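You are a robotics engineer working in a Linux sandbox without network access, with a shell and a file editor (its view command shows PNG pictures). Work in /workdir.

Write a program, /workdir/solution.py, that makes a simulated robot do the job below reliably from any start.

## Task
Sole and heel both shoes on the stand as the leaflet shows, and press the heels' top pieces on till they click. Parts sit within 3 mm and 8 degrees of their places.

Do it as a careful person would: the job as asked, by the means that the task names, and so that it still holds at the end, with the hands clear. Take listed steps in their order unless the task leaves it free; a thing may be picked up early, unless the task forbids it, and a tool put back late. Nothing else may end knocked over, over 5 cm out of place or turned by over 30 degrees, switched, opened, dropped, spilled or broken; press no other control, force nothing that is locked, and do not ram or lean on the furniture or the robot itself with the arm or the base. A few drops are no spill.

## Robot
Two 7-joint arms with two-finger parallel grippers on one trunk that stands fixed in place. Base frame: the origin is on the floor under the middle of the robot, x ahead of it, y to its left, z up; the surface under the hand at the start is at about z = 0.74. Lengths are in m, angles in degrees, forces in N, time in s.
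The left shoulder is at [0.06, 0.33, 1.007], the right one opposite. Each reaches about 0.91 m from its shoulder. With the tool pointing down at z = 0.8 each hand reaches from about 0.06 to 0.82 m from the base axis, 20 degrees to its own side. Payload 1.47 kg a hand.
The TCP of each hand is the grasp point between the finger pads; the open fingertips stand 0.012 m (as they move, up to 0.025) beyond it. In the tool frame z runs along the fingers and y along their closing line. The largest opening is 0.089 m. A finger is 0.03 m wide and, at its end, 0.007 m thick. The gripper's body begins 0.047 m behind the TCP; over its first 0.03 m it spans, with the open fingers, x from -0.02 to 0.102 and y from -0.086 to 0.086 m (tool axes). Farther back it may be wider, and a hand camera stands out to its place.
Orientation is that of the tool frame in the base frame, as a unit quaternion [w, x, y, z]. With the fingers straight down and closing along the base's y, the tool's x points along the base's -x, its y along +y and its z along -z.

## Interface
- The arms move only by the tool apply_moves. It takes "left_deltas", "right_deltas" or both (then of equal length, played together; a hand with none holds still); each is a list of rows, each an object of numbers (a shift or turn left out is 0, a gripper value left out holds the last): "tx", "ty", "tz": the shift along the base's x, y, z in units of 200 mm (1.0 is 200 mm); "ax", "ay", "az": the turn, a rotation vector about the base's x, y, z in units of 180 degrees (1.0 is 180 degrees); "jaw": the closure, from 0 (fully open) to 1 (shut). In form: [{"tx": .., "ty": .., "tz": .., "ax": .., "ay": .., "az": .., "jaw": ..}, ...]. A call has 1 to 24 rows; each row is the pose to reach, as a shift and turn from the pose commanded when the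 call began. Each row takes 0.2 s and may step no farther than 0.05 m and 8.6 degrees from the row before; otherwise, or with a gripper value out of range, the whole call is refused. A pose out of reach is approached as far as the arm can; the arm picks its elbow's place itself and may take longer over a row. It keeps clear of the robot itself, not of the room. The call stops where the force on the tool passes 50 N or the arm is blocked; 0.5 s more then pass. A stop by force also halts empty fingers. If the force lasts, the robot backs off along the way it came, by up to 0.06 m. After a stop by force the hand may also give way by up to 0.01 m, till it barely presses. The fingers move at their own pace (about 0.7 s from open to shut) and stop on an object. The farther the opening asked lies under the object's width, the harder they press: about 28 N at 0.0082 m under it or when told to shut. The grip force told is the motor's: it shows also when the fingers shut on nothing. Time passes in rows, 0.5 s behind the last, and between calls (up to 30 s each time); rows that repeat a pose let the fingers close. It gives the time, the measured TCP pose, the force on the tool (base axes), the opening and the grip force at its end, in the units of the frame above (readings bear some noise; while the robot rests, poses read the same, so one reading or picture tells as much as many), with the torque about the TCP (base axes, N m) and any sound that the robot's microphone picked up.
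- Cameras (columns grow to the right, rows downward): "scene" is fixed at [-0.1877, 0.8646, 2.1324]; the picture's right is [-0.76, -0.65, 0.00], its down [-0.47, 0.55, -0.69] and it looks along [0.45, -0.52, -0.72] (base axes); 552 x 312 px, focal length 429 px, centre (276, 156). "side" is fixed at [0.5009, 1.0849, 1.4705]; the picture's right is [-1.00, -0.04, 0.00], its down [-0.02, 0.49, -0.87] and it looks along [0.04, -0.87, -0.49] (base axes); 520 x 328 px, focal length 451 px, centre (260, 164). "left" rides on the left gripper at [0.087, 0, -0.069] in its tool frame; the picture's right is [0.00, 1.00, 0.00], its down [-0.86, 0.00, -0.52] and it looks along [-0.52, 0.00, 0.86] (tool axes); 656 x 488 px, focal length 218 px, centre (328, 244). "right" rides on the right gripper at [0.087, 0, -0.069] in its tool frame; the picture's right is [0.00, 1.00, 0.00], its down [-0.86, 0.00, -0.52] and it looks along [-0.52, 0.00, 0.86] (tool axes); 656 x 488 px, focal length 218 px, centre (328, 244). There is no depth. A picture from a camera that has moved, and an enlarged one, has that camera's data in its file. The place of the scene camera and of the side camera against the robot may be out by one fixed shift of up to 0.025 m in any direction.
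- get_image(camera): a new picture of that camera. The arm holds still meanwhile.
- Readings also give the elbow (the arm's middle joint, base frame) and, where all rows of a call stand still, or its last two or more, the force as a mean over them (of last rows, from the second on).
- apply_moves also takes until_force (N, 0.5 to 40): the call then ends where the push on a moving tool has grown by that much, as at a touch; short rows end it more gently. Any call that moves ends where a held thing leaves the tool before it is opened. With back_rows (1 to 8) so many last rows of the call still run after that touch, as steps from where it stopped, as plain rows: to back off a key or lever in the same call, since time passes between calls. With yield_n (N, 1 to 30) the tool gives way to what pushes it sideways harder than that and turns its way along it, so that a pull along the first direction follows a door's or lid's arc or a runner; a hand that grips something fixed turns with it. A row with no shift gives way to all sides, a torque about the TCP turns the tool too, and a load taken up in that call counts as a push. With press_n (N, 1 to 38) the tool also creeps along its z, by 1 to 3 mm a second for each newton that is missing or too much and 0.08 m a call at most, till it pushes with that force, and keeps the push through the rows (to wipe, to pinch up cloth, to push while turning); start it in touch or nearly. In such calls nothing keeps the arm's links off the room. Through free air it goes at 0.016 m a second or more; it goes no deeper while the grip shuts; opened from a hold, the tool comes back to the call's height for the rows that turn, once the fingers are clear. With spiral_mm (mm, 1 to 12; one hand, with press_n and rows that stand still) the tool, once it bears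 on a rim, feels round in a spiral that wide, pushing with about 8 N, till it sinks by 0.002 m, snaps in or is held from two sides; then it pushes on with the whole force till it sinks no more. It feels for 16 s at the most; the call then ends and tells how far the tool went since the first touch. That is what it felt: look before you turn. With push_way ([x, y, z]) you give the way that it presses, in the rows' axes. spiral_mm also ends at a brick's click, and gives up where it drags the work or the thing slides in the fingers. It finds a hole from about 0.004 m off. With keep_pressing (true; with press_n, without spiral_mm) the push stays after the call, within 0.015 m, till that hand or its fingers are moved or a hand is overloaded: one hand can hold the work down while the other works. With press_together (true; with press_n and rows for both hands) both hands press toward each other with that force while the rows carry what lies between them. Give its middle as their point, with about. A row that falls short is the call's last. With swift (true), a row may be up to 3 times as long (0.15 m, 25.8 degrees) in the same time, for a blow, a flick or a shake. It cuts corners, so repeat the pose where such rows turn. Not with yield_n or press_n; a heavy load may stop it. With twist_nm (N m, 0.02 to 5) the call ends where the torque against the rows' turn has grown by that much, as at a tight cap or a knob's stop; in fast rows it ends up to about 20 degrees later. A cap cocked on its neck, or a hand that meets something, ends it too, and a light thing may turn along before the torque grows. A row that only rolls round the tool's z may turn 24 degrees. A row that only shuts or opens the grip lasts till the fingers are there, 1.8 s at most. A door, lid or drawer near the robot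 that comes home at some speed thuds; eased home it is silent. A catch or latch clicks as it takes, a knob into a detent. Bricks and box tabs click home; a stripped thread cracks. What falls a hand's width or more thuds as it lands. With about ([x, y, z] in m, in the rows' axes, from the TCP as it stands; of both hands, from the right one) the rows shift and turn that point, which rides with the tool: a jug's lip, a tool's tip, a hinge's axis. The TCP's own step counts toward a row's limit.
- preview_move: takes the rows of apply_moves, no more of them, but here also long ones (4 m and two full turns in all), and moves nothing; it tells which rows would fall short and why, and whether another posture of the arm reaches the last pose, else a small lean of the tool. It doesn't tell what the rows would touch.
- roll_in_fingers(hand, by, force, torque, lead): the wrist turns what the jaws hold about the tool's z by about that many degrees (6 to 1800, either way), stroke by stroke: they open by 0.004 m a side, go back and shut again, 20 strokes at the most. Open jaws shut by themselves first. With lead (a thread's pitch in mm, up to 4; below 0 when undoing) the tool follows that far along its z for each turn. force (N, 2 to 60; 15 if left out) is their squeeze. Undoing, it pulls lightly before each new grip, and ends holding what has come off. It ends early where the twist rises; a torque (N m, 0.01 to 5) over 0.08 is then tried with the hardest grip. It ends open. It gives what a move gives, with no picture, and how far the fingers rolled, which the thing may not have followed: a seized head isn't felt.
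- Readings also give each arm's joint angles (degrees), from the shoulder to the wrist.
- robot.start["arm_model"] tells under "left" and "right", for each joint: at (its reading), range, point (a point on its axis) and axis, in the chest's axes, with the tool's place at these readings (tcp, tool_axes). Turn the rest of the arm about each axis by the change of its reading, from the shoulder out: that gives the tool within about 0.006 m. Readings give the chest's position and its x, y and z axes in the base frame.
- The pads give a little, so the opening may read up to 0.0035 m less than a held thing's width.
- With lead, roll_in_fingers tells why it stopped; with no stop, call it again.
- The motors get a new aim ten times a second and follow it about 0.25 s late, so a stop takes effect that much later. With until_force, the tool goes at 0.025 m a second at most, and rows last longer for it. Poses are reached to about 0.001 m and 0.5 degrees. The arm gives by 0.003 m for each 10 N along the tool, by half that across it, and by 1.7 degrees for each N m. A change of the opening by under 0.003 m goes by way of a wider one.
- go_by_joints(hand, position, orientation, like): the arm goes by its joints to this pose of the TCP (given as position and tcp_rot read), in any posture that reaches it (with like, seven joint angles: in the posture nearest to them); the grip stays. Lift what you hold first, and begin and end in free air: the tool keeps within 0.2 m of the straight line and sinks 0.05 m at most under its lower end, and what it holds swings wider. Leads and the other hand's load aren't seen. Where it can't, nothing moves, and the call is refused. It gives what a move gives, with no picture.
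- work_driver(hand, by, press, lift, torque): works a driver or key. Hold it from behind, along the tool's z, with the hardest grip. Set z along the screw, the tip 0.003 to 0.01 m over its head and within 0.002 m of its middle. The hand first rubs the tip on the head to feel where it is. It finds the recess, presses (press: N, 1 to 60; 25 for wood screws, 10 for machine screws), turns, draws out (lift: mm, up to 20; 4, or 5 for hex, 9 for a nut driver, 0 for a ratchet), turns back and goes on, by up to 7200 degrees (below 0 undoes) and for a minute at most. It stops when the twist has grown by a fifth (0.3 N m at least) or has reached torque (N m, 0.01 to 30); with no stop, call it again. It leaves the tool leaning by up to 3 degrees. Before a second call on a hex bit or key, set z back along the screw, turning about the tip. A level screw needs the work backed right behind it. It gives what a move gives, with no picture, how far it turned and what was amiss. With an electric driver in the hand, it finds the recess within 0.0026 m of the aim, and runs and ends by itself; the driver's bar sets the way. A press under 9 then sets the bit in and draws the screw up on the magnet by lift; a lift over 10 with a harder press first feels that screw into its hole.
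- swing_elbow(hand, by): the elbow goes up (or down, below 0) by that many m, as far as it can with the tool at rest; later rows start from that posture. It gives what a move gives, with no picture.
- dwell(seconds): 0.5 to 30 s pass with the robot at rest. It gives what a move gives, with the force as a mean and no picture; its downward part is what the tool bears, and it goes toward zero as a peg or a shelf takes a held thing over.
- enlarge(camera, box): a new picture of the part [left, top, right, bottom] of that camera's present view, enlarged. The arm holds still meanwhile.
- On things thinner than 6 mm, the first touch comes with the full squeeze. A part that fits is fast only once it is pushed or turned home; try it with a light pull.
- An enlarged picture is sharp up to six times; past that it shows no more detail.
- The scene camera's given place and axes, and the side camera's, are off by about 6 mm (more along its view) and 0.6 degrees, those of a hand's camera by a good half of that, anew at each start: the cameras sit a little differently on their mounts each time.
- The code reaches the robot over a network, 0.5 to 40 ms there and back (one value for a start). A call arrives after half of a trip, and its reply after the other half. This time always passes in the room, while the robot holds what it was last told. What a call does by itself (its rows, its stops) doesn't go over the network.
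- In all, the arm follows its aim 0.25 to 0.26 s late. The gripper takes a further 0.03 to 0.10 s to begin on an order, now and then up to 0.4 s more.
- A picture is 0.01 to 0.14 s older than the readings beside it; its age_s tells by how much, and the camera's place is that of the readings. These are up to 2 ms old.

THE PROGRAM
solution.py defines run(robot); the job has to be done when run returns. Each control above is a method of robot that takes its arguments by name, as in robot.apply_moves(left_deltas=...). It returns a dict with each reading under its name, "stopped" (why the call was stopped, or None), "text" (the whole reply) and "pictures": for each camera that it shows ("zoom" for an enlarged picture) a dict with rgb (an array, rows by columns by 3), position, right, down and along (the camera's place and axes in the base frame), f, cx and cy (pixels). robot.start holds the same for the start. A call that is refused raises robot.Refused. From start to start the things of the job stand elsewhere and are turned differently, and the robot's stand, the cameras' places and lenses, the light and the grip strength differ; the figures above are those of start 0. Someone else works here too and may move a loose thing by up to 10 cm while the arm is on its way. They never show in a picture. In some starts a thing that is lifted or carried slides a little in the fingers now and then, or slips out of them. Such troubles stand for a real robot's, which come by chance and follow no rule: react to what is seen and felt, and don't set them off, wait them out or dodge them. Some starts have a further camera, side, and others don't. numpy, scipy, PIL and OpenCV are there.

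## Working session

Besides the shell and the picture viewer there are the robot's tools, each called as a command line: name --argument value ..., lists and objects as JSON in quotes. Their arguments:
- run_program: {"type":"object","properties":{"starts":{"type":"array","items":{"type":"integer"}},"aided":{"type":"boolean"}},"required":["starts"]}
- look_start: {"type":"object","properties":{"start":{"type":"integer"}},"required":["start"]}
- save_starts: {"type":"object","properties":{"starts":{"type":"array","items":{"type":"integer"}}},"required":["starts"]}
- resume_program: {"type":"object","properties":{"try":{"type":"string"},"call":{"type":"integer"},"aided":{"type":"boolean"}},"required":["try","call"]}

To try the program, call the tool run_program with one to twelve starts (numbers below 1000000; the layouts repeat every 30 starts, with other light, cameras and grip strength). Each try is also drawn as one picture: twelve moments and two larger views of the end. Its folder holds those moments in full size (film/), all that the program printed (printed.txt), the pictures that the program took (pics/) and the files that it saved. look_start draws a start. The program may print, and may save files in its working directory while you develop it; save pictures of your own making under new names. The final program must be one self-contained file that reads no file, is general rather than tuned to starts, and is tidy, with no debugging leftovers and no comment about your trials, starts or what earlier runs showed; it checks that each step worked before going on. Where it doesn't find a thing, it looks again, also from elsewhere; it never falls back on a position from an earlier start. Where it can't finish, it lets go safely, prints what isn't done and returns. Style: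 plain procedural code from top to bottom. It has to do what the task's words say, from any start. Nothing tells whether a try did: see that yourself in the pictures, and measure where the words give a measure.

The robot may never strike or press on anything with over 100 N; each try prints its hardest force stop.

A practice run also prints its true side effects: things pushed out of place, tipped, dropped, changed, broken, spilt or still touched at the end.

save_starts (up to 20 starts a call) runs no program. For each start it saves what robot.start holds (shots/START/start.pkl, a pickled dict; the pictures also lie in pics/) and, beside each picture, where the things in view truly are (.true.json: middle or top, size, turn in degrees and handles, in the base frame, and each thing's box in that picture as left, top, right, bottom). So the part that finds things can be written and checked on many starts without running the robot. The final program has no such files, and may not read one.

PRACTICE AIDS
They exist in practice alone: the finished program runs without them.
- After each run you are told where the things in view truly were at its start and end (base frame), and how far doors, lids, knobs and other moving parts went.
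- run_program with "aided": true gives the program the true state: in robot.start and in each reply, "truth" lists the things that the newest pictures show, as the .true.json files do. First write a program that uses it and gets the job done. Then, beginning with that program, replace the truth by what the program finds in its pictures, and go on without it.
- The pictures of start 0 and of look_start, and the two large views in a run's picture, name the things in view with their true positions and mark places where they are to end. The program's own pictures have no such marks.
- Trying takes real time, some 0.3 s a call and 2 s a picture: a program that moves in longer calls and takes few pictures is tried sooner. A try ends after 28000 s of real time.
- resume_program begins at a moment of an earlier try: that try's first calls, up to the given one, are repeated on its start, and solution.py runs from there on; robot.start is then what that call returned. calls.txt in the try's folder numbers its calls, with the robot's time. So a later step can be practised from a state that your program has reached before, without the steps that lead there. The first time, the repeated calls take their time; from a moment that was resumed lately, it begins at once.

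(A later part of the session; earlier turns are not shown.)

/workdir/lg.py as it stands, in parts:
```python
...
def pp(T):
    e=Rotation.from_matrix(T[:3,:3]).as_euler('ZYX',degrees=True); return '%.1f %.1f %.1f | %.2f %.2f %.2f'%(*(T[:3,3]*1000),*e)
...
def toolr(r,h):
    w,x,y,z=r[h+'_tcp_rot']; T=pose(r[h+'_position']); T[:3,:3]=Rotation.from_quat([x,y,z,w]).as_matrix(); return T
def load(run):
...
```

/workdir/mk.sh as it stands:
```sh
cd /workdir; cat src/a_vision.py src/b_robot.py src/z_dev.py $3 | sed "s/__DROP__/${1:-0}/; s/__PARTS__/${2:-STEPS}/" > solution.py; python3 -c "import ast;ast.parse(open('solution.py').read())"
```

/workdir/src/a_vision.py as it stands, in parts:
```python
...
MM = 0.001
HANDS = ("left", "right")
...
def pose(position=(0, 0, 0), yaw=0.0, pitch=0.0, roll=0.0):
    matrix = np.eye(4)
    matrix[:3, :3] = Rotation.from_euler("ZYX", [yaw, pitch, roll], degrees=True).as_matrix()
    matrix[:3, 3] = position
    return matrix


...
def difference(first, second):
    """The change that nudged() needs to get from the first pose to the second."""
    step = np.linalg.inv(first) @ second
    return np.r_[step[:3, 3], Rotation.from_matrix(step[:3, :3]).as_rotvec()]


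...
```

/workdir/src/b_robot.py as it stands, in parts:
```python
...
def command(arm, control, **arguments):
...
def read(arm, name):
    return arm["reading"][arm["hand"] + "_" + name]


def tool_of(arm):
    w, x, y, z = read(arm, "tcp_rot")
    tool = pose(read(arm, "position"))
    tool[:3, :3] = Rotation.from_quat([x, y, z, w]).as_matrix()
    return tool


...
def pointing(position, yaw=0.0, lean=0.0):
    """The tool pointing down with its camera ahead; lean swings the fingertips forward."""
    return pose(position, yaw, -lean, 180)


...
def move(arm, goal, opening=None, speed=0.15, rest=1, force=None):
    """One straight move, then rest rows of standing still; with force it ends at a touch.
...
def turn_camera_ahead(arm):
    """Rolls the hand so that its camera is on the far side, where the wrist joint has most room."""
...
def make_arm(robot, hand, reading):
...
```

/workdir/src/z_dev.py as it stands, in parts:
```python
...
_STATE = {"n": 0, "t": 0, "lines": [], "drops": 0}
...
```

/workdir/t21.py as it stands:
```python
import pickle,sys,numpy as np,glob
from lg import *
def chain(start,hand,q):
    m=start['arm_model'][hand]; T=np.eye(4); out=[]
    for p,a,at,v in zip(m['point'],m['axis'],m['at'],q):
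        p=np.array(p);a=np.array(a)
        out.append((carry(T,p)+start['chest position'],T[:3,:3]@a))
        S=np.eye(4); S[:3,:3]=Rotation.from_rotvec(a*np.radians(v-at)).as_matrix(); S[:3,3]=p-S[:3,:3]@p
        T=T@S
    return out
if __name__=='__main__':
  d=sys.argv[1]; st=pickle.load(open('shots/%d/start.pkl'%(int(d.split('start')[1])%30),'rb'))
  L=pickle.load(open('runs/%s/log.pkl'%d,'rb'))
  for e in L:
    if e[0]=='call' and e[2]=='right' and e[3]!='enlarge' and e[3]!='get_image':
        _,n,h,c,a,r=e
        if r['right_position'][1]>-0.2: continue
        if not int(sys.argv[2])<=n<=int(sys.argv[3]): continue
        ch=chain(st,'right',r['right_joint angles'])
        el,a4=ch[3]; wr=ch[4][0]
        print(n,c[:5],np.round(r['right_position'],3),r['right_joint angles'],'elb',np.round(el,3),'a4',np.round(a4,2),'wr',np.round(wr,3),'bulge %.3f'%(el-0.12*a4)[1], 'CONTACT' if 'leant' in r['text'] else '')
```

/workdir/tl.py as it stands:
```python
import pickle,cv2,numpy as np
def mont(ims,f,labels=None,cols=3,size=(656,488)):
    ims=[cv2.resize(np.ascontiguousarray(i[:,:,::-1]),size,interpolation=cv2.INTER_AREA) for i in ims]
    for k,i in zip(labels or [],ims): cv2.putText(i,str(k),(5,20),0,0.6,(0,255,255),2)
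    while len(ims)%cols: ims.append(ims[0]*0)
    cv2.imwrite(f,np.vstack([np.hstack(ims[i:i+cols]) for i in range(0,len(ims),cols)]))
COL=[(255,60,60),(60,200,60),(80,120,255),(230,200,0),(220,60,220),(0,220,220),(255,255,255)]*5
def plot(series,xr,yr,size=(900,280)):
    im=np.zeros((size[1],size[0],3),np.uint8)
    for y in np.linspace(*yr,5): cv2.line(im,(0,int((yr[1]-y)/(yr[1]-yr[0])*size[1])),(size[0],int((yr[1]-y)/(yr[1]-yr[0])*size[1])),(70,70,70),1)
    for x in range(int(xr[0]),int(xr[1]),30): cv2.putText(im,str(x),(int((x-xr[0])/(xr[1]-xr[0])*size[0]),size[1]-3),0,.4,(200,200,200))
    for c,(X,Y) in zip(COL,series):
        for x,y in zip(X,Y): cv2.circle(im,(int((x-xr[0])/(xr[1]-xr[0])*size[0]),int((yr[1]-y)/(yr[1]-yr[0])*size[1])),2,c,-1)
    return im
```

run_program --starts '[0,4,11,12,13,14,15,16]' --aided true

```text
start 0: the program ran to its end; ended at 1457 s after 841 calls; force stops 0; side effects: none; picture: runs/021_start0/film.png
truly, at the start (base frame, m): blue shank middle [0.71, -0.46, 0.757], turned 15.0 degrees; right-foot cork filler middle [0.602, -0.489, 0.757], turned 15.0 degrees; right-foot treaded outsole middle [0.561, -0.31, 0.758], turned 15.0 degrees; cream heel lift middle [0.631, -0.397, 0.758], turned 15.0 degrees; brown heel lift middle [0.473, -0.439, 0.758], turned 15.0 degrees; orange heel lift middle [0.712, -0.375, 0.758], turned 15.0 degrees; red heel lift middle [0.554, -0.417, 0.758], turned 15.0 degrees; blue shank middle [0.757, 0.328, 0.757], turned 3.0 degrees; left-foot cork filler middle [0.646, 0.323, 0.757], turned 3.0 degrees; left-foot treaded outsole middle [0.661, 0.14, 0.758], turned 3.0 degrees; cream heel lift middle [0.619, 0.24, 0.758], turned 3.0 degrees; brown heel lift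 middle [0.784, 0.248, 0.758], turned 3.0 degrees; orange heel lift middle [0.539, 0.236, 0.758], turned 3.0 degrees; red heel lift middle [0.704, 0.244, 0.758], turned 3.0 degrees; black heel top piece middle [0.5, -0.516, 0.759], turned 15.0 degrees; black heel top piece middle [0.54, 0.317, 0.759], turned 3.0 degrees
truly, at the end (base frame, m): blue shank middle [0.612, -0.141, 0.868], turned 0.0 degrees; right-foot cork filler middle [0.692, -0.145, 0.868], turned 0.0 degrees; right-foot treaded outsole middle [0.625, -0.145, 0.875], turned 0.0 degrees; cream heel lift middle [0.536, -0.145, 0.884], turned 0.0 degrees; brown heel lift middle [0.537, -0.145, 0.893], turned 0.0 degrees; orange heel lift middle [0.538, -0.145, 0.902], turned 0.0 degrees; red heel lift middle [0.539, -0.144, 0.911], turned 0.0 degrees; blue shank middle [0.612, -0.029, 0.868], turned 0.0 degrees; left-foot cork filler middle [0.691, -0.024, 0.868], turned 1.0 degrees; left-foot treaded outsole middle [0.625, -0.025, 0.875], turned 0.0 degrees; cream heel lift middle [0.536, -0.024, 0.884], turned 0.0 degrees; brown heel lift middle [0.537, -0.025, 0.893], turned 0.0 degrees; orange heel lift middle [0.538, -0.024, 0.902], turned 0.0 degrees; red heel lift middle [0.538, -0.025, 0.911], turned 0.0 degrees; black heel top piece middle [0.539, -0.145, 0.921], turned 0.0 degrees; black heel top piece middle [0.539, -0.025, 0.921], turned 0.0 degrees
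#157 260s TEXT ['the right forearm leant on something, up to 37 N', 'stopped in row 7 (right hand): the arm was blocked (forearm on something outside)
#158 262s TEXT ['the right forearm leant on something, up to 27 N']
cpu 317 elbow -0.4862

start 4: the program ran to its end; ended at 1299 s after 763 calls; force stops 0; side effects: none; picture: runs/021_start4/film.png
truly, at the start (base frame, m): blue shank middle [0.641, -0.464, 0.757], turned 1.0 degrees; right-foot cork filler middle [0.53, -0.467, 0.757], turned 1.0 degrees; right-foot treaded outsole middle [0.533, -0.283, 0.758], turned 1.0 degrees; cream heel lift middle [0.58, -0.384, 0.758], turned 1.0 degrees; brown heel lift middle [0.416, -0.388, 0.758], turned 1.0 degrees; orange heel lift middle [0.663, -0.382, 0.758], turned 1.0 degrees; red heel lift middle [0.5, -0.386, 0.758], turned 1.0 degrees; blue shank middle [0.668, 0.298, 0.757], turned -4.0 degrees; left-foot cork filler middle [0.557, 0.305, 0.757], turned -4.0 degrees; left-foot treaded outsole middle [0.552, 0.122, 0.758], turned -4.0 degrees; cream heel lift middle [0.522, 0.226, 0.758], turned -4.0 degrees; brown heel lift middle [0.686, 0.215, 0.758], turned -4.0 degrees; orange heel lift middle [0.442, 0.231, 0.758], turned -4.0 degrees; red heel lift middle [0.606, 0.22, 0.758], turned -4.0 degrees; black heel top piece middle [0.424, -0.469, 0.759], turned 1.0 degrees; black heel top piece middle [0.451, 0.311, 0.759], turned -4.0 degrees
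truly, at the end (base frame, m): blue shank middle [0.612, -0.141, 0.868], turned 0.0 degrees; right-foot cork filler middle [0.692, -0.145, 0.868], turned 0.0 degrees; right-foot treaded outsole middle [0.625, -0.145, 0.875], turned 0.0 degrees; cream heel lift middle [0.536, -0.145, 0.884], turned 0.0 degrees; brown heel lift middle [0.537, -0.145, 0.893], turned 0.0 degrees; orange heel lift middle [0.538, -0.144, 0.902], turned 0.0 degrees; red heel lift middle [0.539, -0.145, 0.911], turned 0.0 degrees; blue shank middle [0.612, -0.029, 0.868], turned 0.0 degrees; left-foot cork filler middle [0.692, -0.024, 0.868], turned 1.0 degrees; left-foot treaded outsole middle [0.625, -0.024, 0.875], turned 0.0 degrees; cream heel lift middle [0.536, -0.025, 0.884], turned 0.0 degrees; brown heel lift middle [0.537, -0.025, 0.893], turned 0.0 degrees; orange heel lift middle [0.538, -0.024, 0.902], turned 0.0 degrees; red heel lift middle [0.539, -0.025, 0.911], turned 0.0 degrees; black heel top piece middle [0.539, -0.145, 0.921], turned 0.0 degrees; black heel top piece middle [0.539, -0.025, 0.921], turned 0.0 degrees
#245 401s TEXT ['the right forearm leant on something, up to 19 N', 'stopped in row 13 (right hand): the arm was blocked (forearm on something outside
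#246 403s TEXT ['the right forearm leant on something, up to 53 N', 'stopped in row 3 (right hand): the arm was blocked (forearm on something outside)
#247 404s TEXT ['the right forearm leant on something, up to 38 N', 'heard: thud']
#248 405s TEXT ['the right forearm leant on something, up to 47 N']
#249 408s TEXT ['the right forearm leant on something, up to 58 N', 'stopped in row 2 (right hand): the arm was blocked (forearm on something outside)
#281 486s TEXT ['the right forearm leant on something, up to 26 N']
#282 490s TEXT ['the right forearm leant on something, up to 27 N']
cpu 246 elbow -0.4895

start 11: the program ran to its end; ended at 2091 s after 1142 calls; force stops 0; side effects: pressed on wallx- with the arm or base; picture: runs/021_start11/film.png
truly, at the start (base frame, m): blue shank middle [0.633, -0.414, 0.757], turned -15.0 degrees; right-foot cork filler middle [0.526, -0.385, 0.757], turned -15.0 degrees; right-foot treaded outsole middle [0.58, -0.211, 0.758], turned -15.0 degrees; cream heel lift middle [0.597, -0.32, 0.758], turned -15.0 degrees; brown heel lift middle [0.439, -0.277, 0.758], turned -15.0 degrees; orange heel lift middle [0.678, -0.343, 0.758], turned -15.0 degrees; red heel lift middle [0.52, -0.299, 0.758], turned -15.0 degrees; blue shank middle [0.702, 0.448, 0.757], turned 11.0 degrees; left-foot cork filler middle [0.593, 0.428, 0.757], turned 11.0 degrees; left-foot treaded outsole middle [0.633, 0.249, 0.758], turned 11.0 degrees; cream heel lift middle [0.578, 0.342, 0.758], turned 11.0 degrees; brown heel lift middle [0.74, 0.373, 0.758], turned 11.0 degrees; orange heel lift middle [0.499, 0.327, 0.758], turned 11.0 degrees; red heel lift middle [0.661, 0.358, 0.758], turned 11.0 degrees; black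 heel top piece middle [0.423, -0.357, 0.759], turned -15.0 degrees; black heel top piece middle [0.489, 0.408, 0.759], turned 11.0 degrees
truly, at the end (base frame, m): blue shank middle [0.612, -0.041, 0.868], turned 0.0 degrees; right-foot cork filler middle [0.691, -0.045, 0.868], turned 0.0 degrees; right-foot treaded outsole middle [0.626, -0.045, 0.875], turned 0.0 degrees; cream heel lift middle [0.536, -0.045, 0.884], turned 0.0 degrees; brown heel lift middle [0.537, -0.045, 0.893], turned 0.0 degrees; orange heel lift middle [0.538, -0.045, 0.902], turned 1.0 degrees; red heel lift middle [0.539, -0.045, 0.911], turned 1.0 degrees; blue shank middle [0.612, 0.071, 0.868], turned 0.0 degrees; left-foot cork filler middle [0.692, 0.075, 0.868], turned 1.0 degrees; left-foot treaded outsole middle [0.625, 0.075, 0.875], turned 0.0 degrees; cream heel lift middle [0.536, 0.075, 0.884], turned 0.0 degrees; brown heel lift middle [0.537, 0.075, 0.893], turned 0.0 degrees; orange heel lift middle [0.538, 0.075, 0.902], turned 0.0 degrees; red heel lift middle [0.539, 0.075, 0.911], turned 0.0 degrees; black heel top piece middle [0.425, -0.352, 0.759], turned -16.0 degrees; black heel top piece middle [0.539, 0.075, 0.921], turned 0.0 degrees
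#133 233s TEXT ['the right forearm leant on something, up to 14 N']
#134 235s TEXT ['the right forearm leant on something, up to 7 N']
#171 302s TEXT ['the right forearm leant on something, up to 34 N', 'stopped in row 6 (right hand): the arm was blocked (forearm on something outside)
#172 304s TEXT ['the right forearm leant on something, up to 77 N', 'stopped in row 3 (right hand): the arm was blocked; the commanded pose is now the
#173 306s TEXT ['the right forearm leant on something, up to 23 N', 'stopped in row 3 (right hand): the arm was blocked (forearm on something outside)
#174 306s TEXT ['the right forearm leant on something, up to 10 N']
#176 308s TEXT ['the right forearm leant on something, up to 64 N', 'stopped in row 3 (right hand): the arm was blocked (forearm on something outside)
#179 312s TEXT ['the right forearm leant on something, up to 63 N', 'stopped in row 3 (right hand): the arm was blocked (forearm on something outside)
#198 352s TEXT ['the right forearm leant on something, up to 20 N', 'stopped in row 12 (right hand): the arm was blocked (forearm on something outside
#794 1307s TEXT ['the right forearm leant on something, up to 38 N', 'stopped in row 7 (right hand): the arm was blocked (forearm on something outside
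#811 1347s TEXT ['the right forearm leant on something, up to 28 N', 'stopped in row 11 (right hand): the arm was blocked; the commanded pose is now t
#878 1502s TEXT ['the right forearm leant on something, up to 35 N', 'stopped in row 5 (right hand): the arm was blocked (forearm on something outside
#1142 2091s FAILED right top piece
cpu 722 elbow -0.3965

start 12: the program ran to its end; ended at 988 s after 617 calls; force stops 1, the hardest at 50 N; side effects: none; picture: runs/021_start12/film.png
truly, at the start (base frame, m): blue shank middle [0.696, -0.37, 0.757], turned -4.0 degrees; right-foot cork filler middle [0.585, -0.363, 0.757], turned -4.0 degrees; right-foot treaded outsole middle [0.604, -0.181, 0.758], turned -4.0 degrees; cream heel lift middle [0.642, -0.286, 0.758], turned -4.0 degrees; brown heel lift middle [0.479, -0.275, 0.758], turned -4.0 degrees; orange heel lift middle [0.725, -0.291, 0.758], turned -4.0 degrees; red heel lift middle [0.563, -0.28, 0.758], turned -4.0 degrees; blue shank middle [0.634, 0.388, 0.757], turned -2.0 degrees; left-foot cork filler middle [0.522, 0.391, 0.757], turned -2.0 degrees; left-foot treaded outsole middle [0.524, 0.208, 0.758], turned -2.0 degrees; cream heel lift middle [0.49, 0.31, 0.758], turned -2.0 degrees; brown heel lift middle [0.654, 0.306, 0.758], turned -2.0 degrees; orange heel lift middle [0.41, 0.313, 0.758], turned -2.0 degrees; red heel lift middle [0.574, 0.308, 0.758], turned -2.0 degrees; black heel top piece middle [0.479, -0.356, 0.759], turned -4.0 degrees; black heel top piece middle [0.416, 0.393, 0.759], turned -2.0 degrees
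truly, at the end (base frame, m): blue shank middle [0.612, -0.041, 0.868], turned 0.0 degrees; right-foot cork filler middle [0.691, -0.045, 0.868], turned -1.0 degrees; right-foot treaded outsole middle [0.625, -0.045, 0.875], turned 0.0 degrees; cream heel lift middle [0.536, -0.045, 0.884], turned 0.0 degrees; brown heel lift middle [0.537, -0.045, 0.893], turned 0.0 degrees; orange heel lift middle [0.538, -0.045, 0.902], turned 0.0 degrees; red heel lift middle [0.539, -0.045, 0.911], turned 0.0 degrees; blue shank middle [0.612, 0.072, 0.868], turned 0.0 degrees; left-foot treaded outsole middle [0.625, 0.075, 0.875], turned 0.0 degrees; cream heel lift middle [0.536, 0.075, 0.884], turned 0.0 degrees; brown heel lift middle [0.537, 0.075, 0.893], turned 0.0 degrees; orange heel lift middle [0.538, 0.075, 0.902], turned 0.0 degrees; red heel lift middle [0.539, 0.075, 0.911], turned 0.0 degrees; black heel top piece middle [0.539, -0.045, 0.921], turned 0.0 degrees; black heel top piece middle [0.539, 0.075, 0.921], turned 0.0 degrees; right-foot parts board middle [0.603, -0.264, 0.747], turned -94.0 degrees
cpu 129 elbow -0.356

start 13: the program ran to its end; ended at 3723 s after 2101 calls; force stops 1, the hardest at 50 N; side effects: none; picture: runs/021_start13/film.png
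truly, at the start (base frame, m): blue shank middle [0.583, -0.409, 0.757], turned -14.0 degrees; right-foot cork filler middle [0.474, -0.383, 0.757], turned -14.0 degrees; right-foot treaded outsole middle [0.523, -0.207, 0.758], turned -14.0 degrees; cream heel lift middle [0.543, -0.316, 0.758], turned -14.0 degrees; brown heel lift middle [0.384, -0.278, 0.758], turned -14.0 degrees; orange heel lift middle [0.624, -0.336, 0.758], turned -14.0 degrees; red heel lift middle [0.466, -0.297, 0.758], turned -14.0 degrees; blue shank middle [0.699, 0.425, 0.757], turned -4.0 degrees; left-foot cork filler middle [0.588, 0.434, 0.757], turned -4.0 degrees; left-foot treaded outsole middle [0.581, 0.251, 0.758], turned -4.0 degrees; cream heel lift middle [0.552, 0.355, 0.758], turned -4.0 degrees; brown heel lift middle [0.716, 0.343, 0.758], turned -4.0 degrees; orange heel lift middle [0.472, 0.361, 0.758], turned -4.0 degrees; red heel lift middle [0.636, 0.349, 0.758], turned -4.0 degrees; black heel top piece middle [0.371, -0.358, 0.759], turned -14.0 degrees; black heel top piece middle [0.482, 0.441, 0.759], turned -4.0 degrees
truly, at the end (base frame, m): blue shank middle [0.612, -0.041, 0.868], turned 0.0 degrees; right-foot cork filler middle [0.478, -0.375, 0.757], turned -13.0 degrees; right-foot treaded outsole middle [0.625, -0.045, 0.875], turned 0.0 degrees; cream heel lift middle [0.536, -0.045, 0.884], turned 0.0 degrees; brown heel lift middle [0.388, -0.271, 0.758], turned -13.0 degrees; orange heel lift middle [0.538, -0.045, 0.893], turned 1.0 degrees; red heel lift middle [0.629, 0.038, 0.778], turned 8.0 degrees; blue shank middle [0.612, 0.071, 0.868], turned 0.0 degrees; left-foot cork filler middle [0.691, 0.076, 0.868], turned 0.0 degrees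; left-foot treaded outsole middle [0.625, 0.075, 0.875], turned 0.0 degrees; cream heel lift middle [0.536, 0.075, 0.884], turned 0.0 degrees; brown heel lift middle [0.537, 0.075, 0.893], turned 0.0 degrees; orange heel lift middle [0.538, 0.076, 0.902], turned 0.0 degrees; red heel lift middle [0.539, 0.075, 0.911], turned 0.0 degrees; black heel top piece middle [0.376, -0.35, 0.759], turned -13.0 degrees; black heel top piece middle [0.539, 0.075, 0.921], turned 0.0 degrees
ed pose is now the
#177 295s TEXT ['the right forearm leant on something, up to 13 N']
#199 333s TEXT ['the right forearm leant on something, up to 26 N', 'stopped in row 4 (right hand): the arm was blocked (forearm on something outside)
#200 335s TEXT ['the right forearm leant on something, up to 18 N']
#272 458s FAILED right cork filler
#547 929s TEXT ['the right forearm leant on something, up to 18 N', 'stopped in row 6 (right hand): the arm was blocked (forearm on something outside)
#548 931s TEXT ['the right forearm leant on something, up to 8 N']
#551 936s TEXT ['the right forearm leant on something, up to 20 N', 'stopped in row 6 (right hand): the arm was blocked (forearm on something outside)
#577 994s TEXT ['the right forearm leant on something, up to 37 N', 'stopped in row 5 (right hand): the arm was blocked (forearm on something outside)
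#600 1044s TEXT ['the right forearm leant on something, up to 25 N', 'stopped in row 5 (right hand): the arm was blocked (forearm on something outside
#601 1047s TEXT ['the right forearm leant on something, up to 9 N']
#624 1097s TEXT ['the right forearm leant on something, up to 58 N', 'stopped in row 9 (right hand): the arm was blocked (forearm on something outside
#676 1206s FAILED right brown lift
#1464 2509s FAILED right orange lift
#1501 2564s TEXT ['the right forearm leant on something, up to 14 N', 'stopped in row 5 (right hand): the arm was blocked (forearm on something outsid
#1503 2565s TEXT ['the right forearm leant on something, up to 14 N']
#1504 2567s TEXT ['the right forearm leant on something, up to 14 N']
#1722 2932s FAILED right red lift
#1757 2988s TEXT ['the right forearm leant on something, up to 57 N', 'stopped in row 6 (right hand): the arm was blocked (forearm on something outsid
#1758 2990s TEXT ['the right forearm leant on something, up to 42 N']
#1774 3026s TEXT ['the right forearm leant on something, up to 28 N', 'stopped in row 8 (right hand): the arm was blocked (forearm on something outsid
#1808 3100s TEXT ['the right forearm leant on something, up to 27 N', 'stopped in row 5 (right hand): the arm was blocked (forearm on something outsid
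#1809 3103s TEXT ['the right forearm leant on something, up to 22 N']
#1952 3404s TEXT ['the right forearm leant on something, up to 37 N', 'stopped in row 6 (right hand): the arm was blocked (forearm on something outsid
#1953 3407s TEXT ['the right forearm leant on something, up to 14 N']
#2101 3723s FAILED right top piece
cpu 1278 elbow -0.3824

start 14: the program ran to its end; ended at 5703 s after 3305 calls; force stops 0; side effects: none; picture: runs/021_start14/film.png
truly, at the start (base frame, m): blue shank middle [0.724, -0.433, 0.757], turned 0.0 degrees; right-foot cork filler middle [0.612, -0.435, 0.757], turned 0.0 degrees; right-foot treaded outsole middle [0.617, -0.252, 0.758], turned 0.0 degrees; cream heel lift middle [0.663, -0.353, 0.758], turned 0.0 degrees; brown heel lift middle [0.5, -0.354, 0.758], turned 0.0 degrees; orange heel lift middle [0.747, -0.352, 0.758], turned 0.0 degrees; red heel lift middle [0.584, -0.354, 0.758], turned 0.0 degrees; blue shank middle [0.821, 0.358, 0.757], turned 5.0 degrees; left-foot cork filler middle [0.71, 0.349, 0.757], turned 5.0 degrees; left-foot treaded outsole middle [0.732, 0.167, 0.758], turned 5.0 degrees; cream heel lift middle [0.686, 0.265, 0.758], turned 5.0 degrees; brown heel lift middle [0.85, 0.279, 0.758], turned 5.0 degrees; orange heel lift middle [0.606, 0.258, 0.758], turned 5.0 degrees; red heel lift middle [0.77, 0.272, 0.758], turned 5.0 degrees; black heel top piece middle [0.506, -0.435, 0.759], turned 0.0 degrees; black heel top piece middle [0.604, 0.339, 0.759], turned 5.0 degrees
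truly, at the end (base frame, m): blue shank middle [0.612, -0.091, 0.868], turned 0.0 degrees; right-foot cork filler middle [0.693, -0.095, 0.868], turned -1.0 degrees; right-foot treaded outsole middle [0.626, -0.095, 0.875], turned 0.0 degrees; cream heel lift middle [0.537, -0.095, 0.884], turned 0.0 degrees; brown heel lift middle [0.537, -0.095, 0.893], turned 1.0 degrees; orange heel lift middle [0.538, -0.094, 0.902], turned 0.0 degrees; red heel lift middle [0.539, -0.094, 0.911], turned 0.0 degrees; blue shank middle [0.612, 0.021, 0.868], turned 0.0 degrees; left-foot cork filler middle [0.692, 0.026, 0.868], turned 1.0 degrees; left-foot treaded outsole middle [0.71, 0.125, 0.753], turned 1.0 degrees; cream heel lift middle [0.536, 0.025, 0.876], turned 1.0 degrees; brown heel lift middle [0.537, 0.025, 0.885], turned 0.0 degrees; orange heel lift middle [0.538, 0.025, 0.894], turned 1.0 degrees; red heel lift middle [0.552, -0.059, 0.78], turned -1.0 degrees; black heel top piece middle [0.54, -0.095, 0.921], turned 0.0 degrees; black heel top piece middle [0.539, 0.025, 0.921], turned 0.0 degrees
#394 768s FAILED left outsole
#1300 2403s FAILED left cream lift
#2266 4088s FAILED left brown lift
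#2999 5229s FAILED left orange lift
#3193 5529s FAILED left red lift
cpu 1661 elbow -0.359

start 15: the program ran to its end; ended at 1584 s after 909 calls; force stops 0; side effects: none; picture: runs/021_start15/film.png
truly, at the start (base frame, m): blue shank middle [0.751, -0.37, 0.757], turned 0.0 degrees; right-foot cork filler middle [0.64, -0.37, 0.757], turned 0.0 degrees; right-foot treaded outsole middle [0.647, -0.187, 0.758], turned 0.0 degrees; cream heel lift middle [0.691, -0.289, 0.758], turned 0.0 degrees; brown heel lift middle [0.528, -0.288, 0.758], turned 0.0 degrees; orange heel lift middle [0.775, -0.289, 0.758], turned 0.0 degrees; red heel lift middle [0.612, -0.289, 0.758], turned 0.0 degrees; blue shank middle [0.678, 0.418, 0.757], turned 10.0 degrees; left-foot cork filler middle [0.568, 0.4, 0.757], turned 10.0 degrees; left-foot treaded outsole middle [0.605, 0.221, 0.758], turned 10.0 degrees; cream heel lift middle [0.551, 0.315, 0.758], turned 10.0 degrees; brown heel lift middle [0.714, 0.342, 0.758], turned 10.0 degrees; orange heel lift middle [0.472, 0.301, 0.758], turned 10.0 degrees; red heel lift middle [0.635, 0.329, 0.758], turned 10.0 degrees; black heel top piece middle [0.534, -0.369, 0.759], turned 0.0 degrees; black heel top piece middle [0.463, 0.382, 0.759], turned 10.0 degrees
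truly, at the end (base frame, m): blue shank middle [0.662, -0.041, 0.868], turned 0.0 degrees; right-foot cork filler middle [0.741, -0.045, 0.868], turned -1.0 degrees; right-foot treaded outsole middle [0.675, -0.045, 0.875], turned 0.0 degrees; cream heel lift middle [0.586, -0.045, 0.884], turned 0.0 degrees; brown heel lift middle [0.587, -0.044, 0.893], turned 0.0 degrees; orange heel lift middle [0.588, -0.045, 0.902], turned 0.0 degrees; red heel lift middle [0.589, -0.045, 0.911], turned 0.0 degrees; blue shank middle [0.662, 0.071, 0.868], turned -1.0 degrees; left-foot cork filler middle [0.742, 0.076, 0.868], turned 1.0 degrees; left-foot treaded outsole middle [0.675, 0.075, 0.875], turned 0.0 degrees; cream heel lift middle [0.586, 0.075, 0.884], turned 0.0 degrees; brown heel lift middle [0.587, 0.075, 0.893], turned 0.0 degrees; orange heel lift middle [0.588, 0.075, 0.902], turned 0.0 degrees; red heel lift middle [0.589, 0.075, 0.911], turned 0.0 degrees; black heel top piece middle [0.589, -0.045, 0.921], turned 0.0 degrees; black heel top piece middle [0.589, 0.075, 0.921], turned 0.0 degrees
cpu 280 elbow -0.3817

start 16: the program ran to its end; ended at 1535 s after 959 calls; force stops 1, the hardest at 50 N; side effects: pressed on wallx- with the arm or base; picture: runs/021_start16/film.png
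truly, at the start (base frame, m): blue shank middle [0.715, -0.4, 0.757], turned -12.0 degrees; right-foot cork filler middle [0.606, -0.377, 0.757], turned -12.0 degrees; right-foot treaded outsole middle [0.651, -0.199, 0.758], turned -12.0 degrees; cream heel lift middle [0.674, -0.308, 0.758], turned -12.0 degrees; brown heel lift middle [0.514, -0.274, 0.758], turned -12.0 degrees; orange heel lift middle [0.756, -0.326, 0.758], turned -12.0 degrees; red heel lift middle [0.596, -0.292, 0.758], turned -12.0 degrees; blue shank middle [0.734, 0.403, 0.757], turned -3.0 degrees; left-foot cork filler middle [0.622, 0.409, 0.757], turned -3.0 degrees; left-foot treaded outsole middle [0.62, 0.226, 0.758], turned -3.0 degrees; cream heel lift middle [0.588, 0.329, 0.758], turned -3.0 degrees; brown heel lift middle [0.753, 0.321, 0.758], turned -3.0 degrees; orange heel lift middle [0.508, 0.333, 0.758], turned -3.0 degrees; red heel lift middle [0.673, 0.325, 0.758], turned -3.0 degrees; black heel top piece middle [0.503, -0.355, 0.759], turned -12.0 degrees; black heel top piece middle [0.516, 0.414, 0.759], turned -3.0 degrees
truly, at the end (base frame, m): blue shank middle [0.662, -0.041, 0.868], turned 0.0 degrees; right-foot cork filler middle [0.741, -0.044, 0.868], turned 1.0 degrees; right-foot treaded outsole middle [0.675, -0.045, 0.875], turned 0.0 degrees; cream heel lift middle [0.586, -0.045, 0.884], turned 0.0 degrees; brown heel lift middle [0.587, -0.045, 0.893], turned 0.0 degrees; orange heel lift middle [0.588, -0.045, 0.902], turned 0.0 degrees; red heel lift middle [0.589, -0.045, 0.911], turned 0.0 degrees; blue shank middle [0.662, 0.071, 0.868], turned 0.0 degrees; left-foot cork filler middle [0.742, 0.076, 0.868], turned 1.0 degrees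; left-foot treaded outsole middle [0.675, 0.075, 0.875], turned 0.0 degrees; cream heel lift middle [0.586, 0.075, 0.884], turned 0.0 degrees; brown heel lift middle [0.587, 0.075, 0.893], turned 0.0 degrees; orange heel lift middle [0.588, 0.075, 0.902], turned 0.0 degrees; red heel lift middle [0.589, 0.075, 0.911], turned 0.0 degrees; black heel top piece middle [0.589, -0.045, 0.921], turned 0.0 degrees; black heel top piece middle [0.589, 0.075, 0.921], turned 0.0 degrees
#181 295s TEXT ['the right forearm leant on something, up to 83 N', 'stopped in row 7 (right hand): the arm was blocked (forearm on something outside)
#182 296s TEXT ['the right forearm leant on something, up to 81 N', 'stopped in row 2 (right hand): the arm was blocked (forearm on something outside)
#183 297s TEXT ['the right forearm leant on something, up to 68 N', 'heard: thud', 'stopped in row 1 (right hand): the arm was blocked (forearm on som
#184 298s TEXT ['the right forearm leant on something, up to 76 N', 'stopped in row 4 (right hand): the arm was blocked (forearm on something outside)
#185 299s TEXT ['the right forearm leant on something, up to 49 N']
#186 301s TEXT ['the right forearm leant on something, up to 59 N', 'stopped in row 2 (right hand): the arm was blocked (forearm on something outside)
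cpu 202 elbow -0.3763
```

```bash
cd /workdir && cat > t34.py <<'E'
import pickle,sys,numpy as np
from lg import *
from t21 import chain
for d in sys.argv[1:]:
    st=pickle.load(open('shots/%d/start.pkl'%(int(d.split('start')[1])%30),'rb'))
    L=pickle.load(open('runs/%s/log.pkl'%d,'rb'))
    sh=[e[2][1] for e in L if e[0]=='note' and isinstance(e[2][0],str) and e[2][0]=='shoe'][1]
    wall=sh[1,3]+0.06-0.508; last=-99; part=''
    for e in L:
        if e[0]=='note' and isinstance(e[2][0],str) and e[2][0]=='=====': part=e[2][2]
        if e[0]=='call' and 'leant' in e[5]['text']:
            _,n,h,c,a,r=e
            if n-last>6:
                ch=chain(st,'right',r['right_joint angles']); el,a4=ch[3]; wr=ch[4][0]
                print(d[-7:],n,part,c[:5],'wall %.3f'%wall,pp(toolr(r,'right')@pose(roll=180)),np.round(r['right_joint angles']).astype(int).tolist(),'elb',np.round(el,3),'a4',np.round(a4,2),'wr',np.round(wr,3))
            last=n
E
python3 t34.py 021_start0 021_start4 021_start11 021_start13 021_start16
```

```text
_start0 157 cork filler apply wall -0.593 299.0 -113.7 842.4 | 90.43 -38.89 -0.24 [76, -37, -56, 173, 23, 15, -91] elb [ 0.066 -0.488  1.259] a4 [-0.38  0.78  0.5 ] wr [ 0.223 -0.269  1.034]
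_start4 245 cork filler apply wall -0.593 374.3 -256.4 975.4 | 50.45 -19.93 0.16 [42, -50, -34, 156, -17, 53, -26] elb [-0.067 -0.484  1.228] a4 [-0.3   0.85  0.43] wr [ 0.254 -0.35   1.184]
_start4 281 cork filler apply wall -0.593 378.2 -246.6 975.3 | 178.97 -0.11 0.80 [68, -40, -44, 140, -28, 74, -138] elb [ 0.034 -0.492  1.255] a4 [-0.47  0.76  0.45] wr [ 0.322 -0.294  1.222]
start11 133 cork filler apply wall -0.493 486.4 -370.2 976.2 | -27.38 -19.78 0.08 [20, -22, -21, 141, -24, 43, 42] elb [ 0.007 -0.369  1.297] a4 [-0.    0.99  0.13] wr [ 0.341 -0.353  1.189]
start11 171 cork filler apply wall -0.493 298.4 -76.2 848.0 | 89.41 -57.84 1.07 [56, -14, -34, 165, 90, 45, -147] elb [ 0.067 -0.372  1.302] a4 [-0.38  0.91  0.14] wr [ 0.26  -0.252  1.034]
start11 198 cork filler apply wall -0.493 299.3 -23.7 804.8 | 89.08 -75.75 0.92 [10, 52, 2, 148, -74, -79, -20] elb [ 0.32  -0.283  1.144] a4 [-0.2   0.98  0.03] wr [ 0.273 -0.281  0.796]
start11 794 top piece apply wall -0.493 489.6 -336.0 1002.1 | -9.54 -6.89 0.12 [27, -16, -25, 127, -9, 60, 16] elb [ 0.041 -0.365  1.302] a4 [-0.05  0.99  0.11] wr [ 0.386 -0.341  1.238]
start11 811 top piece apply wall -0.493 452.4 -284.2 991.0 | -12.19 -4.56 0.49 [25, -19, -16, 133, -7, 62, 25] elb [ 0.021 -0.364  1.3  ] a4 [-0.17  0.98  0.09] wr [ 0.359 -0.299  1.231]
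start11 878 top piece apply wall -0.493 496.4 -191.8 1033.2 | -4.22 -14.70 0.43 [54, -17, -30, 125, -18, 58, 36] elb [ 0.057 -0.379  1.301] a4 [-0.41  0.9   0.14] wr [ 0.371 -0.229  1.256]
start13 147 cork filler apply wall -0.493 513.2 -341.2 1009.6 | -12.67 -19.84 -0.23 [25, -20, -23, 134, -18, 46, 25] elb [ 0.021 -0.371  1.299] a4 [-0.06  0.99  0.13] wr [ 0.362 -0.339  1.218]
start13 176 cork filler apply wall -0.493 496.6 -198.5 1029.3 | -6.59 -19.86 -0.24 [45, -19, -22, 130, -22, 52, 40] elb [ 0.04  -0.379  1.3  ] a4 [-0.4   0.91  0.12] wr [ 0.354 -0.231  1.242]
start13 199 cork filler apply wall -0.493 507.5 -172.0 1038.1 | -3.70 -19.95 -0.16 [59, -17, -33, 125, -24, 54, 42] elb [ 0.063 -0.381  1.3  ] a4 [-0.46  0.88  0.16] wr [ 0.367 -0.213  1.251]
start13 547 brown lift apply wall -0.493 512.3 -295.7 1018.3 | -5.45 -11.82 0.33 [39, -16, -31, 126, -12, 57, 19] elb [ 0.049 -0.374  1.301] a4 [-0.15  0.98  0.14] wr [ 0.39  -0.312  1.245]
start13 577 brown lift apply wall -0.493 467.1 -190.0 1019.2 | -5.12 -12.05 0.43 [40, -18, -17, 129, -13, 58, 34] elb [ 0.036 -0.371  1.301] a4 [-0.41  0.91  0.09] wr [ 0.35  -0.224  1.247]
start13 600 brown lift apply wall -0.493 475.4 -183.2 1023.3 | -4.08 -12.86 0.34 [50, -18, -26, 127, -16, 58, 36] elb [ 0.049 -0.38   1.3  ] a4 [-0.43  0.89  0.13] wr [ 0.358 -0.221  1.25 ]
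start13 624 brown lift apply wall -0.493 517.8 -197.1 1017.6 | 32.37 -12.00 -4.45 [63, -14, -43, 122, -13, 55, -6] elb [ 0.078 -0.374  1.301] a4 [-0.35  0.92  0.16] wr [ 0.398 -0.242  1.242]
start13 1501 red lift apply wall -0.493 472.3 -291.3 969.6 | -13.67 0.21 -0.14 [47, -14, -39, 127, -9, 64, 27] elb [ 0.065 -0.374  1.301] a4 [-0.15  0.98  0.15] wr [ 0.399 -0.309  1.217]
start13 1757 top piece apply wall -0.493 516.6 -319.6 1017.7 | -3.31 -12.07 -0.34 [37, -15, -32, 126, -12, 56, 14] elb [ 0.049 -0.373  1.301] a4 [-0.1   0.99  0.14] wr [ 0.392 -0.331  1.243]
start13 1774 top piece apply wall -0.493 470.1 -184.1 1015.6 | -5.43 -10.80 0.17 [46, -17, -22, 128, -13, 59, 36] elb [ 0.048 -0.371  1.302] a4 [-0.42  0.9   0.11] wr [ 0.359 -0.219  1.246]
start13 1808 top piece apply wall -0.493 495.7 -172.8 1037.7 | -2.43 -16.68 0.01 [57, -17, -31, 125, -20, 57, 38] elb [ 0.059 -0.381  1.3  ] a4 [-0.45  0.88  0.15] wr [ 0.366 -0.215  1.256]
start13 1952 top piece apply wall -0.493 480.9 -193.9 1027.9 | -3.39 -14.60 0.32 [46, -19, -23, 128, -16, 57, 34] elb [ 0.041 -0.379  1.3  ] a4 [-0.41  0.91  0.12] wr [ 0.355 -0.231  1.25 ]
start16 181 cork filler apply wall -0.493 520.4 -293.1 967.5 | 1.45 -17.23 -1.15 [42, -15, -35, 135, -17, 41, 16] elb [ 0.054 -0.375  1.301] a4 [-0.13  0.98  0.15] wr [ 0.379 -0.315  1.181]
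```

```bash
cd /workdir && cat > t35.py <<'E'
import sys,re
for d in sys.argv[1:]:
    L=[l for l in open('runs/%s/notes.txt'%d) if '   truth' not in l]
    blocks=[]
    for l in L:
        if '=====' in l: blocks.append([l])
        elif blocks: blocks[-1].append(l)
    out=[]
    for b in blocks:
        t=''.join(b); name=b[0].split('===== ')[1].strip()
        fl=''.join(k[0]*min(t.count(k[1]),15) for k in (('D','TEST DROP'),('F','TEST FLIP END'),('s','left the tool'),('m','MISLED'),('p','NOT PICKED'),('n','NOT PLACED'),('l','laid'),('o',' over '),('w','swept'),('X','FAILED')))
        if 'leant' in t: fl+='W'
        if fl: out.append('%s %s%s:%s'%(b[0].split()[0],name[0].upper(),name.split()[1][:3],fl))
    print(d,' | '.join(out))
E
python3 t35.py $(cd runs; ls -d 021_*)
```

```text
021_start0 #122 Rcor:FnlW | #210 Lout:sn | #294 Lcre:Dn | #455 Rora:Dsn | #531 Rred:sn | #578 Ltop:Fsmmnnnlloo
021_start11 #130 Rcor:FnlooW | #271 Rout:sn | #320 Lcre:Dnl | #443 Rbro:Dpnl | #559 Rora:Dn | #634 Rred:ssnl | #700 Ltop:Dpnl | #791 Rtop:mmmmmmmpppXW
021_start12 #95 Lcor:Dn | #202 Rout:sn | #250 Lcre:Dpppnl
021_start13 #95 Lcor:Dn | #144 Rcor:mmmmmmXW | #304 Rout:Dpnl | #417 Rcre:Dppnl | #544 Rbro:mmmmmmXW | #702 Rora:DnnnnnnnnnnnnnlX | #1488 Rred:DnnnnXW | #1754 Rtop:mmmmmmmmmpXW
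021_start14 #95 Lcor:Fnloo | #200 Rcor:Dpppnl | #308 Lout:DmmmnX | #421 Lcre:DnnnnnnnnnnnnnnX | #1326 Lbro:DnnnnnnnnnnnnnnX | #2293 Lora:DppnnnnnnnnnnnlX | #3027 Lred:DnnnX | #3193 Rred:l
021_start15 #254 Lbro:Dnl | #350 Lora:Dpppnl | #493 Lred:Dpppnl | #631 Ltop:Fnloo | #749 Rtop:Fmmnloo
021_start16 #70 Rsha:Dn | #119 Lcor:Dn | #167 Rcor:FnlW | #223 Lout:Dmnl | #338 Lcre:Dspnl | #444 Rcre:Dnl | #543 Rbro:Dpnl | #661 Rora:Dnl | #733 Lred:Dspppnl | #871 Ltop:Dn
021_start4 #70 Rsha:Dn | #120 Lcor:Dpppnl | #231 Rcor:FssnnllW | #552 Rora:Dnl | #649 Rred:ssn
```

```bash
cd /workdir && grep -h tuck runs/021_start16/notes.txt | head -12 | cut -c1-150; grep -h tuck runs/021_start4/notes.txt | sed -n 3,14p | cut -c1-150; python3 - <<'E'
import pickle
st=pickle.load(open('shots/0/start.pkl','rb'))
print(st['arm_model']['right'])
E
```

```text
#5 14s tuck [47.8, -4.6, -24.4, 113.9, -12.1, 52.4, 28.8] [23.5, -4.2, -0.8, 113.9, -9.6, 52.2, 27.0] None
#26 53s tuck [27.5, -4.0, -5.0, 114.2, -10.1, 51.4, 27.3] [42.0, -4.2, -19.1, 114.1, -11.5, 51.6, 28.3] None
#190 306s tuck [45.5, 4.1, -12.0, 104.2, -12.0, 55.6, 38.8] [45.5, 4.1, -12.0, 104.2, -12.0, 55.6, 38.8] None
#273 445s tuck [10.4, 1.1, 20.8, 107.6, -13.1, 54.9, 37.1] [10.4, 1.1, 20.8, 107.6, -13.1, 54.9, 37.1] None
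#284 465s tuck [10.2, 0.9, 20.8, 107.9, -12.8, 54.5, 36.9] [10.2, 0.9, 20.8, 107.9, -12.8, 54.5, 36.9] None
#378 618s tuck [9.7, 1.1, 21.6, 107.6, -13.1, 54.8, 37.5] [9.7, 1.1, 21.6, 107.7, -13.1, 54.8, 37.5] None
#394 644s tuck [12.0, 0.8, 18.9, 108.2, -12.7, 54.2, 36.6] [12.0, 0.8, 18.9, 108.2, -12.7, 54.2, 36.5] None
#417 685s tuck [3.5, 1.3, 27.7, 107.5, -13.3, 54.9, 37.3] [3.5, 1.2, 27.7, 107.5, -13.3, 54.9, 37.3] None
#444 727s tuck [-14.4, -2.9, 12.1, 112.9, 2.1, 50.3, -3.3] [-14.4, -2.9, 12.1, 112.9, 2.1, 50.3, -3.3] None
#489 804s tuck [37.8, 4.3, -3.8, 103.7, -12.9, 56.2, 39.9] [53.9, 4.6, -20.7, 103.7, -11.1, 56.0, 38.7] None
#517 848s tuck [-14.2, -3.2, 12.2, 113.3, 1.5, 49.9, -2.8] [-14.2, -3.2, 12.2, 113.3, 1.5, 49.9, -2.8] None
#607 990s tuck [40.1, 4.2, -6.4, 103.8, -12.9, 55.9, 39.8] [52.8, 4.4, -19.6, 103.9, -11.5, 55.7, 38.9] None
#95 164s tuck [45.8, -3.0, -54.7, 111.4, 0.8, 50.7, -9.8] [28.9, -2.4, -38.3, 111.7, 2.1, 50.4, -10.7] None
#158 260s tuck [-2.8, -1.9, 12.7, 111.7, -3.9, 50.7, 11.8] [-2.8, -1.9, 12.7, 111.7, -3.9, 50.7, 11.8] None
#206 343s tuck [20.5, 13.5, 22.5, 92.4, -21.0, 61.5, 49.5] [47.9, 12.7, -8.8, 92.8, -12.2, 59.8, 44.0] None
#253 413s tuck [35.1, -5.4, -11.2, 115.1, -11.4, 52.3, 29.2] [44.1, -5.6, -19.8, 115.1, -12.6, 52.5, 30.0] None
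#289 506s tuck [35.6, -5.4, -11.7, 115.2, -11.5, 52.1, 29.4] [35.6, -5.4, -11.7, 115.2, -11.5, 52.1, 29.4] None
#312 545s tuck [1.1, -2.1, -11.1, 112.0, 4.2, 50.2, -12.1] [1.1, -2.0, -11.1, 111.9, 4.2, 50.3, -12.1] None
#318 565s tuck [3.9, 8.7, -8.3, 99.5, 3.6, 51.9, -5.7] [11.5, 8.9, -16.5, 99.5, 5.4, 51.9, -6.8] None
#331 611s tuck [28.9, -5.3, -5.1, 114.9, -10.9, 52.5, 29.1] [38.4, -5.3, -14.2, 114.8, -12.0, 52.6, 29.9] None
#359 650s tuck [2.6, -1.9, -12.6, 111.7, 3.8, 50.3, -12.0] [2.6, -1.9, -12.6, 111.7, 3.8, 50.3, -11.9] None
#392 707s tuck [2.6, -1.9, -12.6, 111.7, 3.8, 50.3, -11.9] [2.6, -1.9, -12.6, 111.7, 3.8, 50.3, -11.9] None
#396 720s tuck [5.4, 8.6, -9.7, 99.5, 3.5, 52.0, -5.7] [13.0, 8.9, -18.0, 99.5, 5.2, 52.1, -6.8] None
#577 1007s tuck [-15.9, -1.7, 5.7, 111.5, 4.8, 50.6, -12.7] [12.0, -1.8, -21.9, 111.5, 3.7, 50.5, -11.9] None
{'at': [56.93, -35.68, -30.05, 115.95, -17.07, 95.68, -150.01], 'range': [[-175.0, 175.0], [-116.0, 118.0], [-175.0, 175.0], [-3.0, 181.0], [-175.0, 175.0], [-95.0, 178.0], [-175.0, 175.0]], 'point': [[0.06, -0.33, 0.0], [0.06, -0.33, 0.0], [-0.0333, -0.4732, 0.238], [0.0089, -0.4566, 0.2645], [0.3091, -0.3095, 0.372], [0.3091, -0.3095, 0.372], [0.3749, -0.2715, 0.275]], 'axis': [[0.0, 0.0, 1.0], [-0.838, 0.5457, 0.0], [-0.3183, -0.4888, 0.8123], [-0.5033, 0.8132, 0.2921], [0.8616, 0.4978, 0.0986], [-0.5003, 0.8659, 0.0], [-0.0002, -0.0001, -1.0]], 'slides': [False, False, False, False, False, False, False], 'tcp': [0.3748, -0.2715, 0.1252], 'tool_axes': [[-1.0, -0.0005, 0.0003], [-0.0005, 1.0, -0.0001], [-0.0002, -0.0001, -1.0]]}
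```

```bash
cd /workdir && cat > src/x_test.py <<'E'


def _run(robot):
    reading = dict(robot.start)
    arms = [make_arm(robot, hand, reading) for hand in HANDS]
    for arm in arms:
        turn_camera_ahead(arm)
    move(arms[0], pointing((0.6, 0.35, 1.05), 0, 20))
    arm = arms[1]
    def show(label):
        print(label, np.round(read(arm, "joint angles")).astype(int).tolist(), np.round(read(arm, "elbow"), 3), _STATE["t"], np.round(difference(arm["aim"], tool_of(arm))[:3] / MM, 1))
    def swing(by):
        r = command(arm, "swing_elbow", hand="right", by=by)
        show("  swing %g %s" % (by, [l for l in r.get("text", "").splitlines() if not l.startswith(("time_s", "left", "right", "chest"))]))
    def twist(t):
        x, y, _ = arm["aim"][:3, 3] - arm["shoulder"]
        inward = float(-arm["side"] * np.degrees(np.arctan2(y, x)))
        command(arm, "go_by_joints", hand="right", position=read(arm, "position"), orientation=read(arm, "tcp_rot"), like=[inward - t, 0, t, 110, 0, 50, inward])
        show("  twist %g" % t)
    for p in ((0.60, -0.315, 1.05), (0.66, -0.315, 1.05), (0.70, -0.315, 1.0), (0.50, -0.315, 1.0)):
        for t in (-30, 30):
            move(arm, pointing((0.60, -0.315, 1.05), 0, 20))
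            twist(t)
            move(arm, pointing(p, 0, 20))
            show(str(p))
            swing(0.05)
            swing(0.05)
E
sh mk.sh 0 STEPS src/x_test.py
```

```text
(no output)
```

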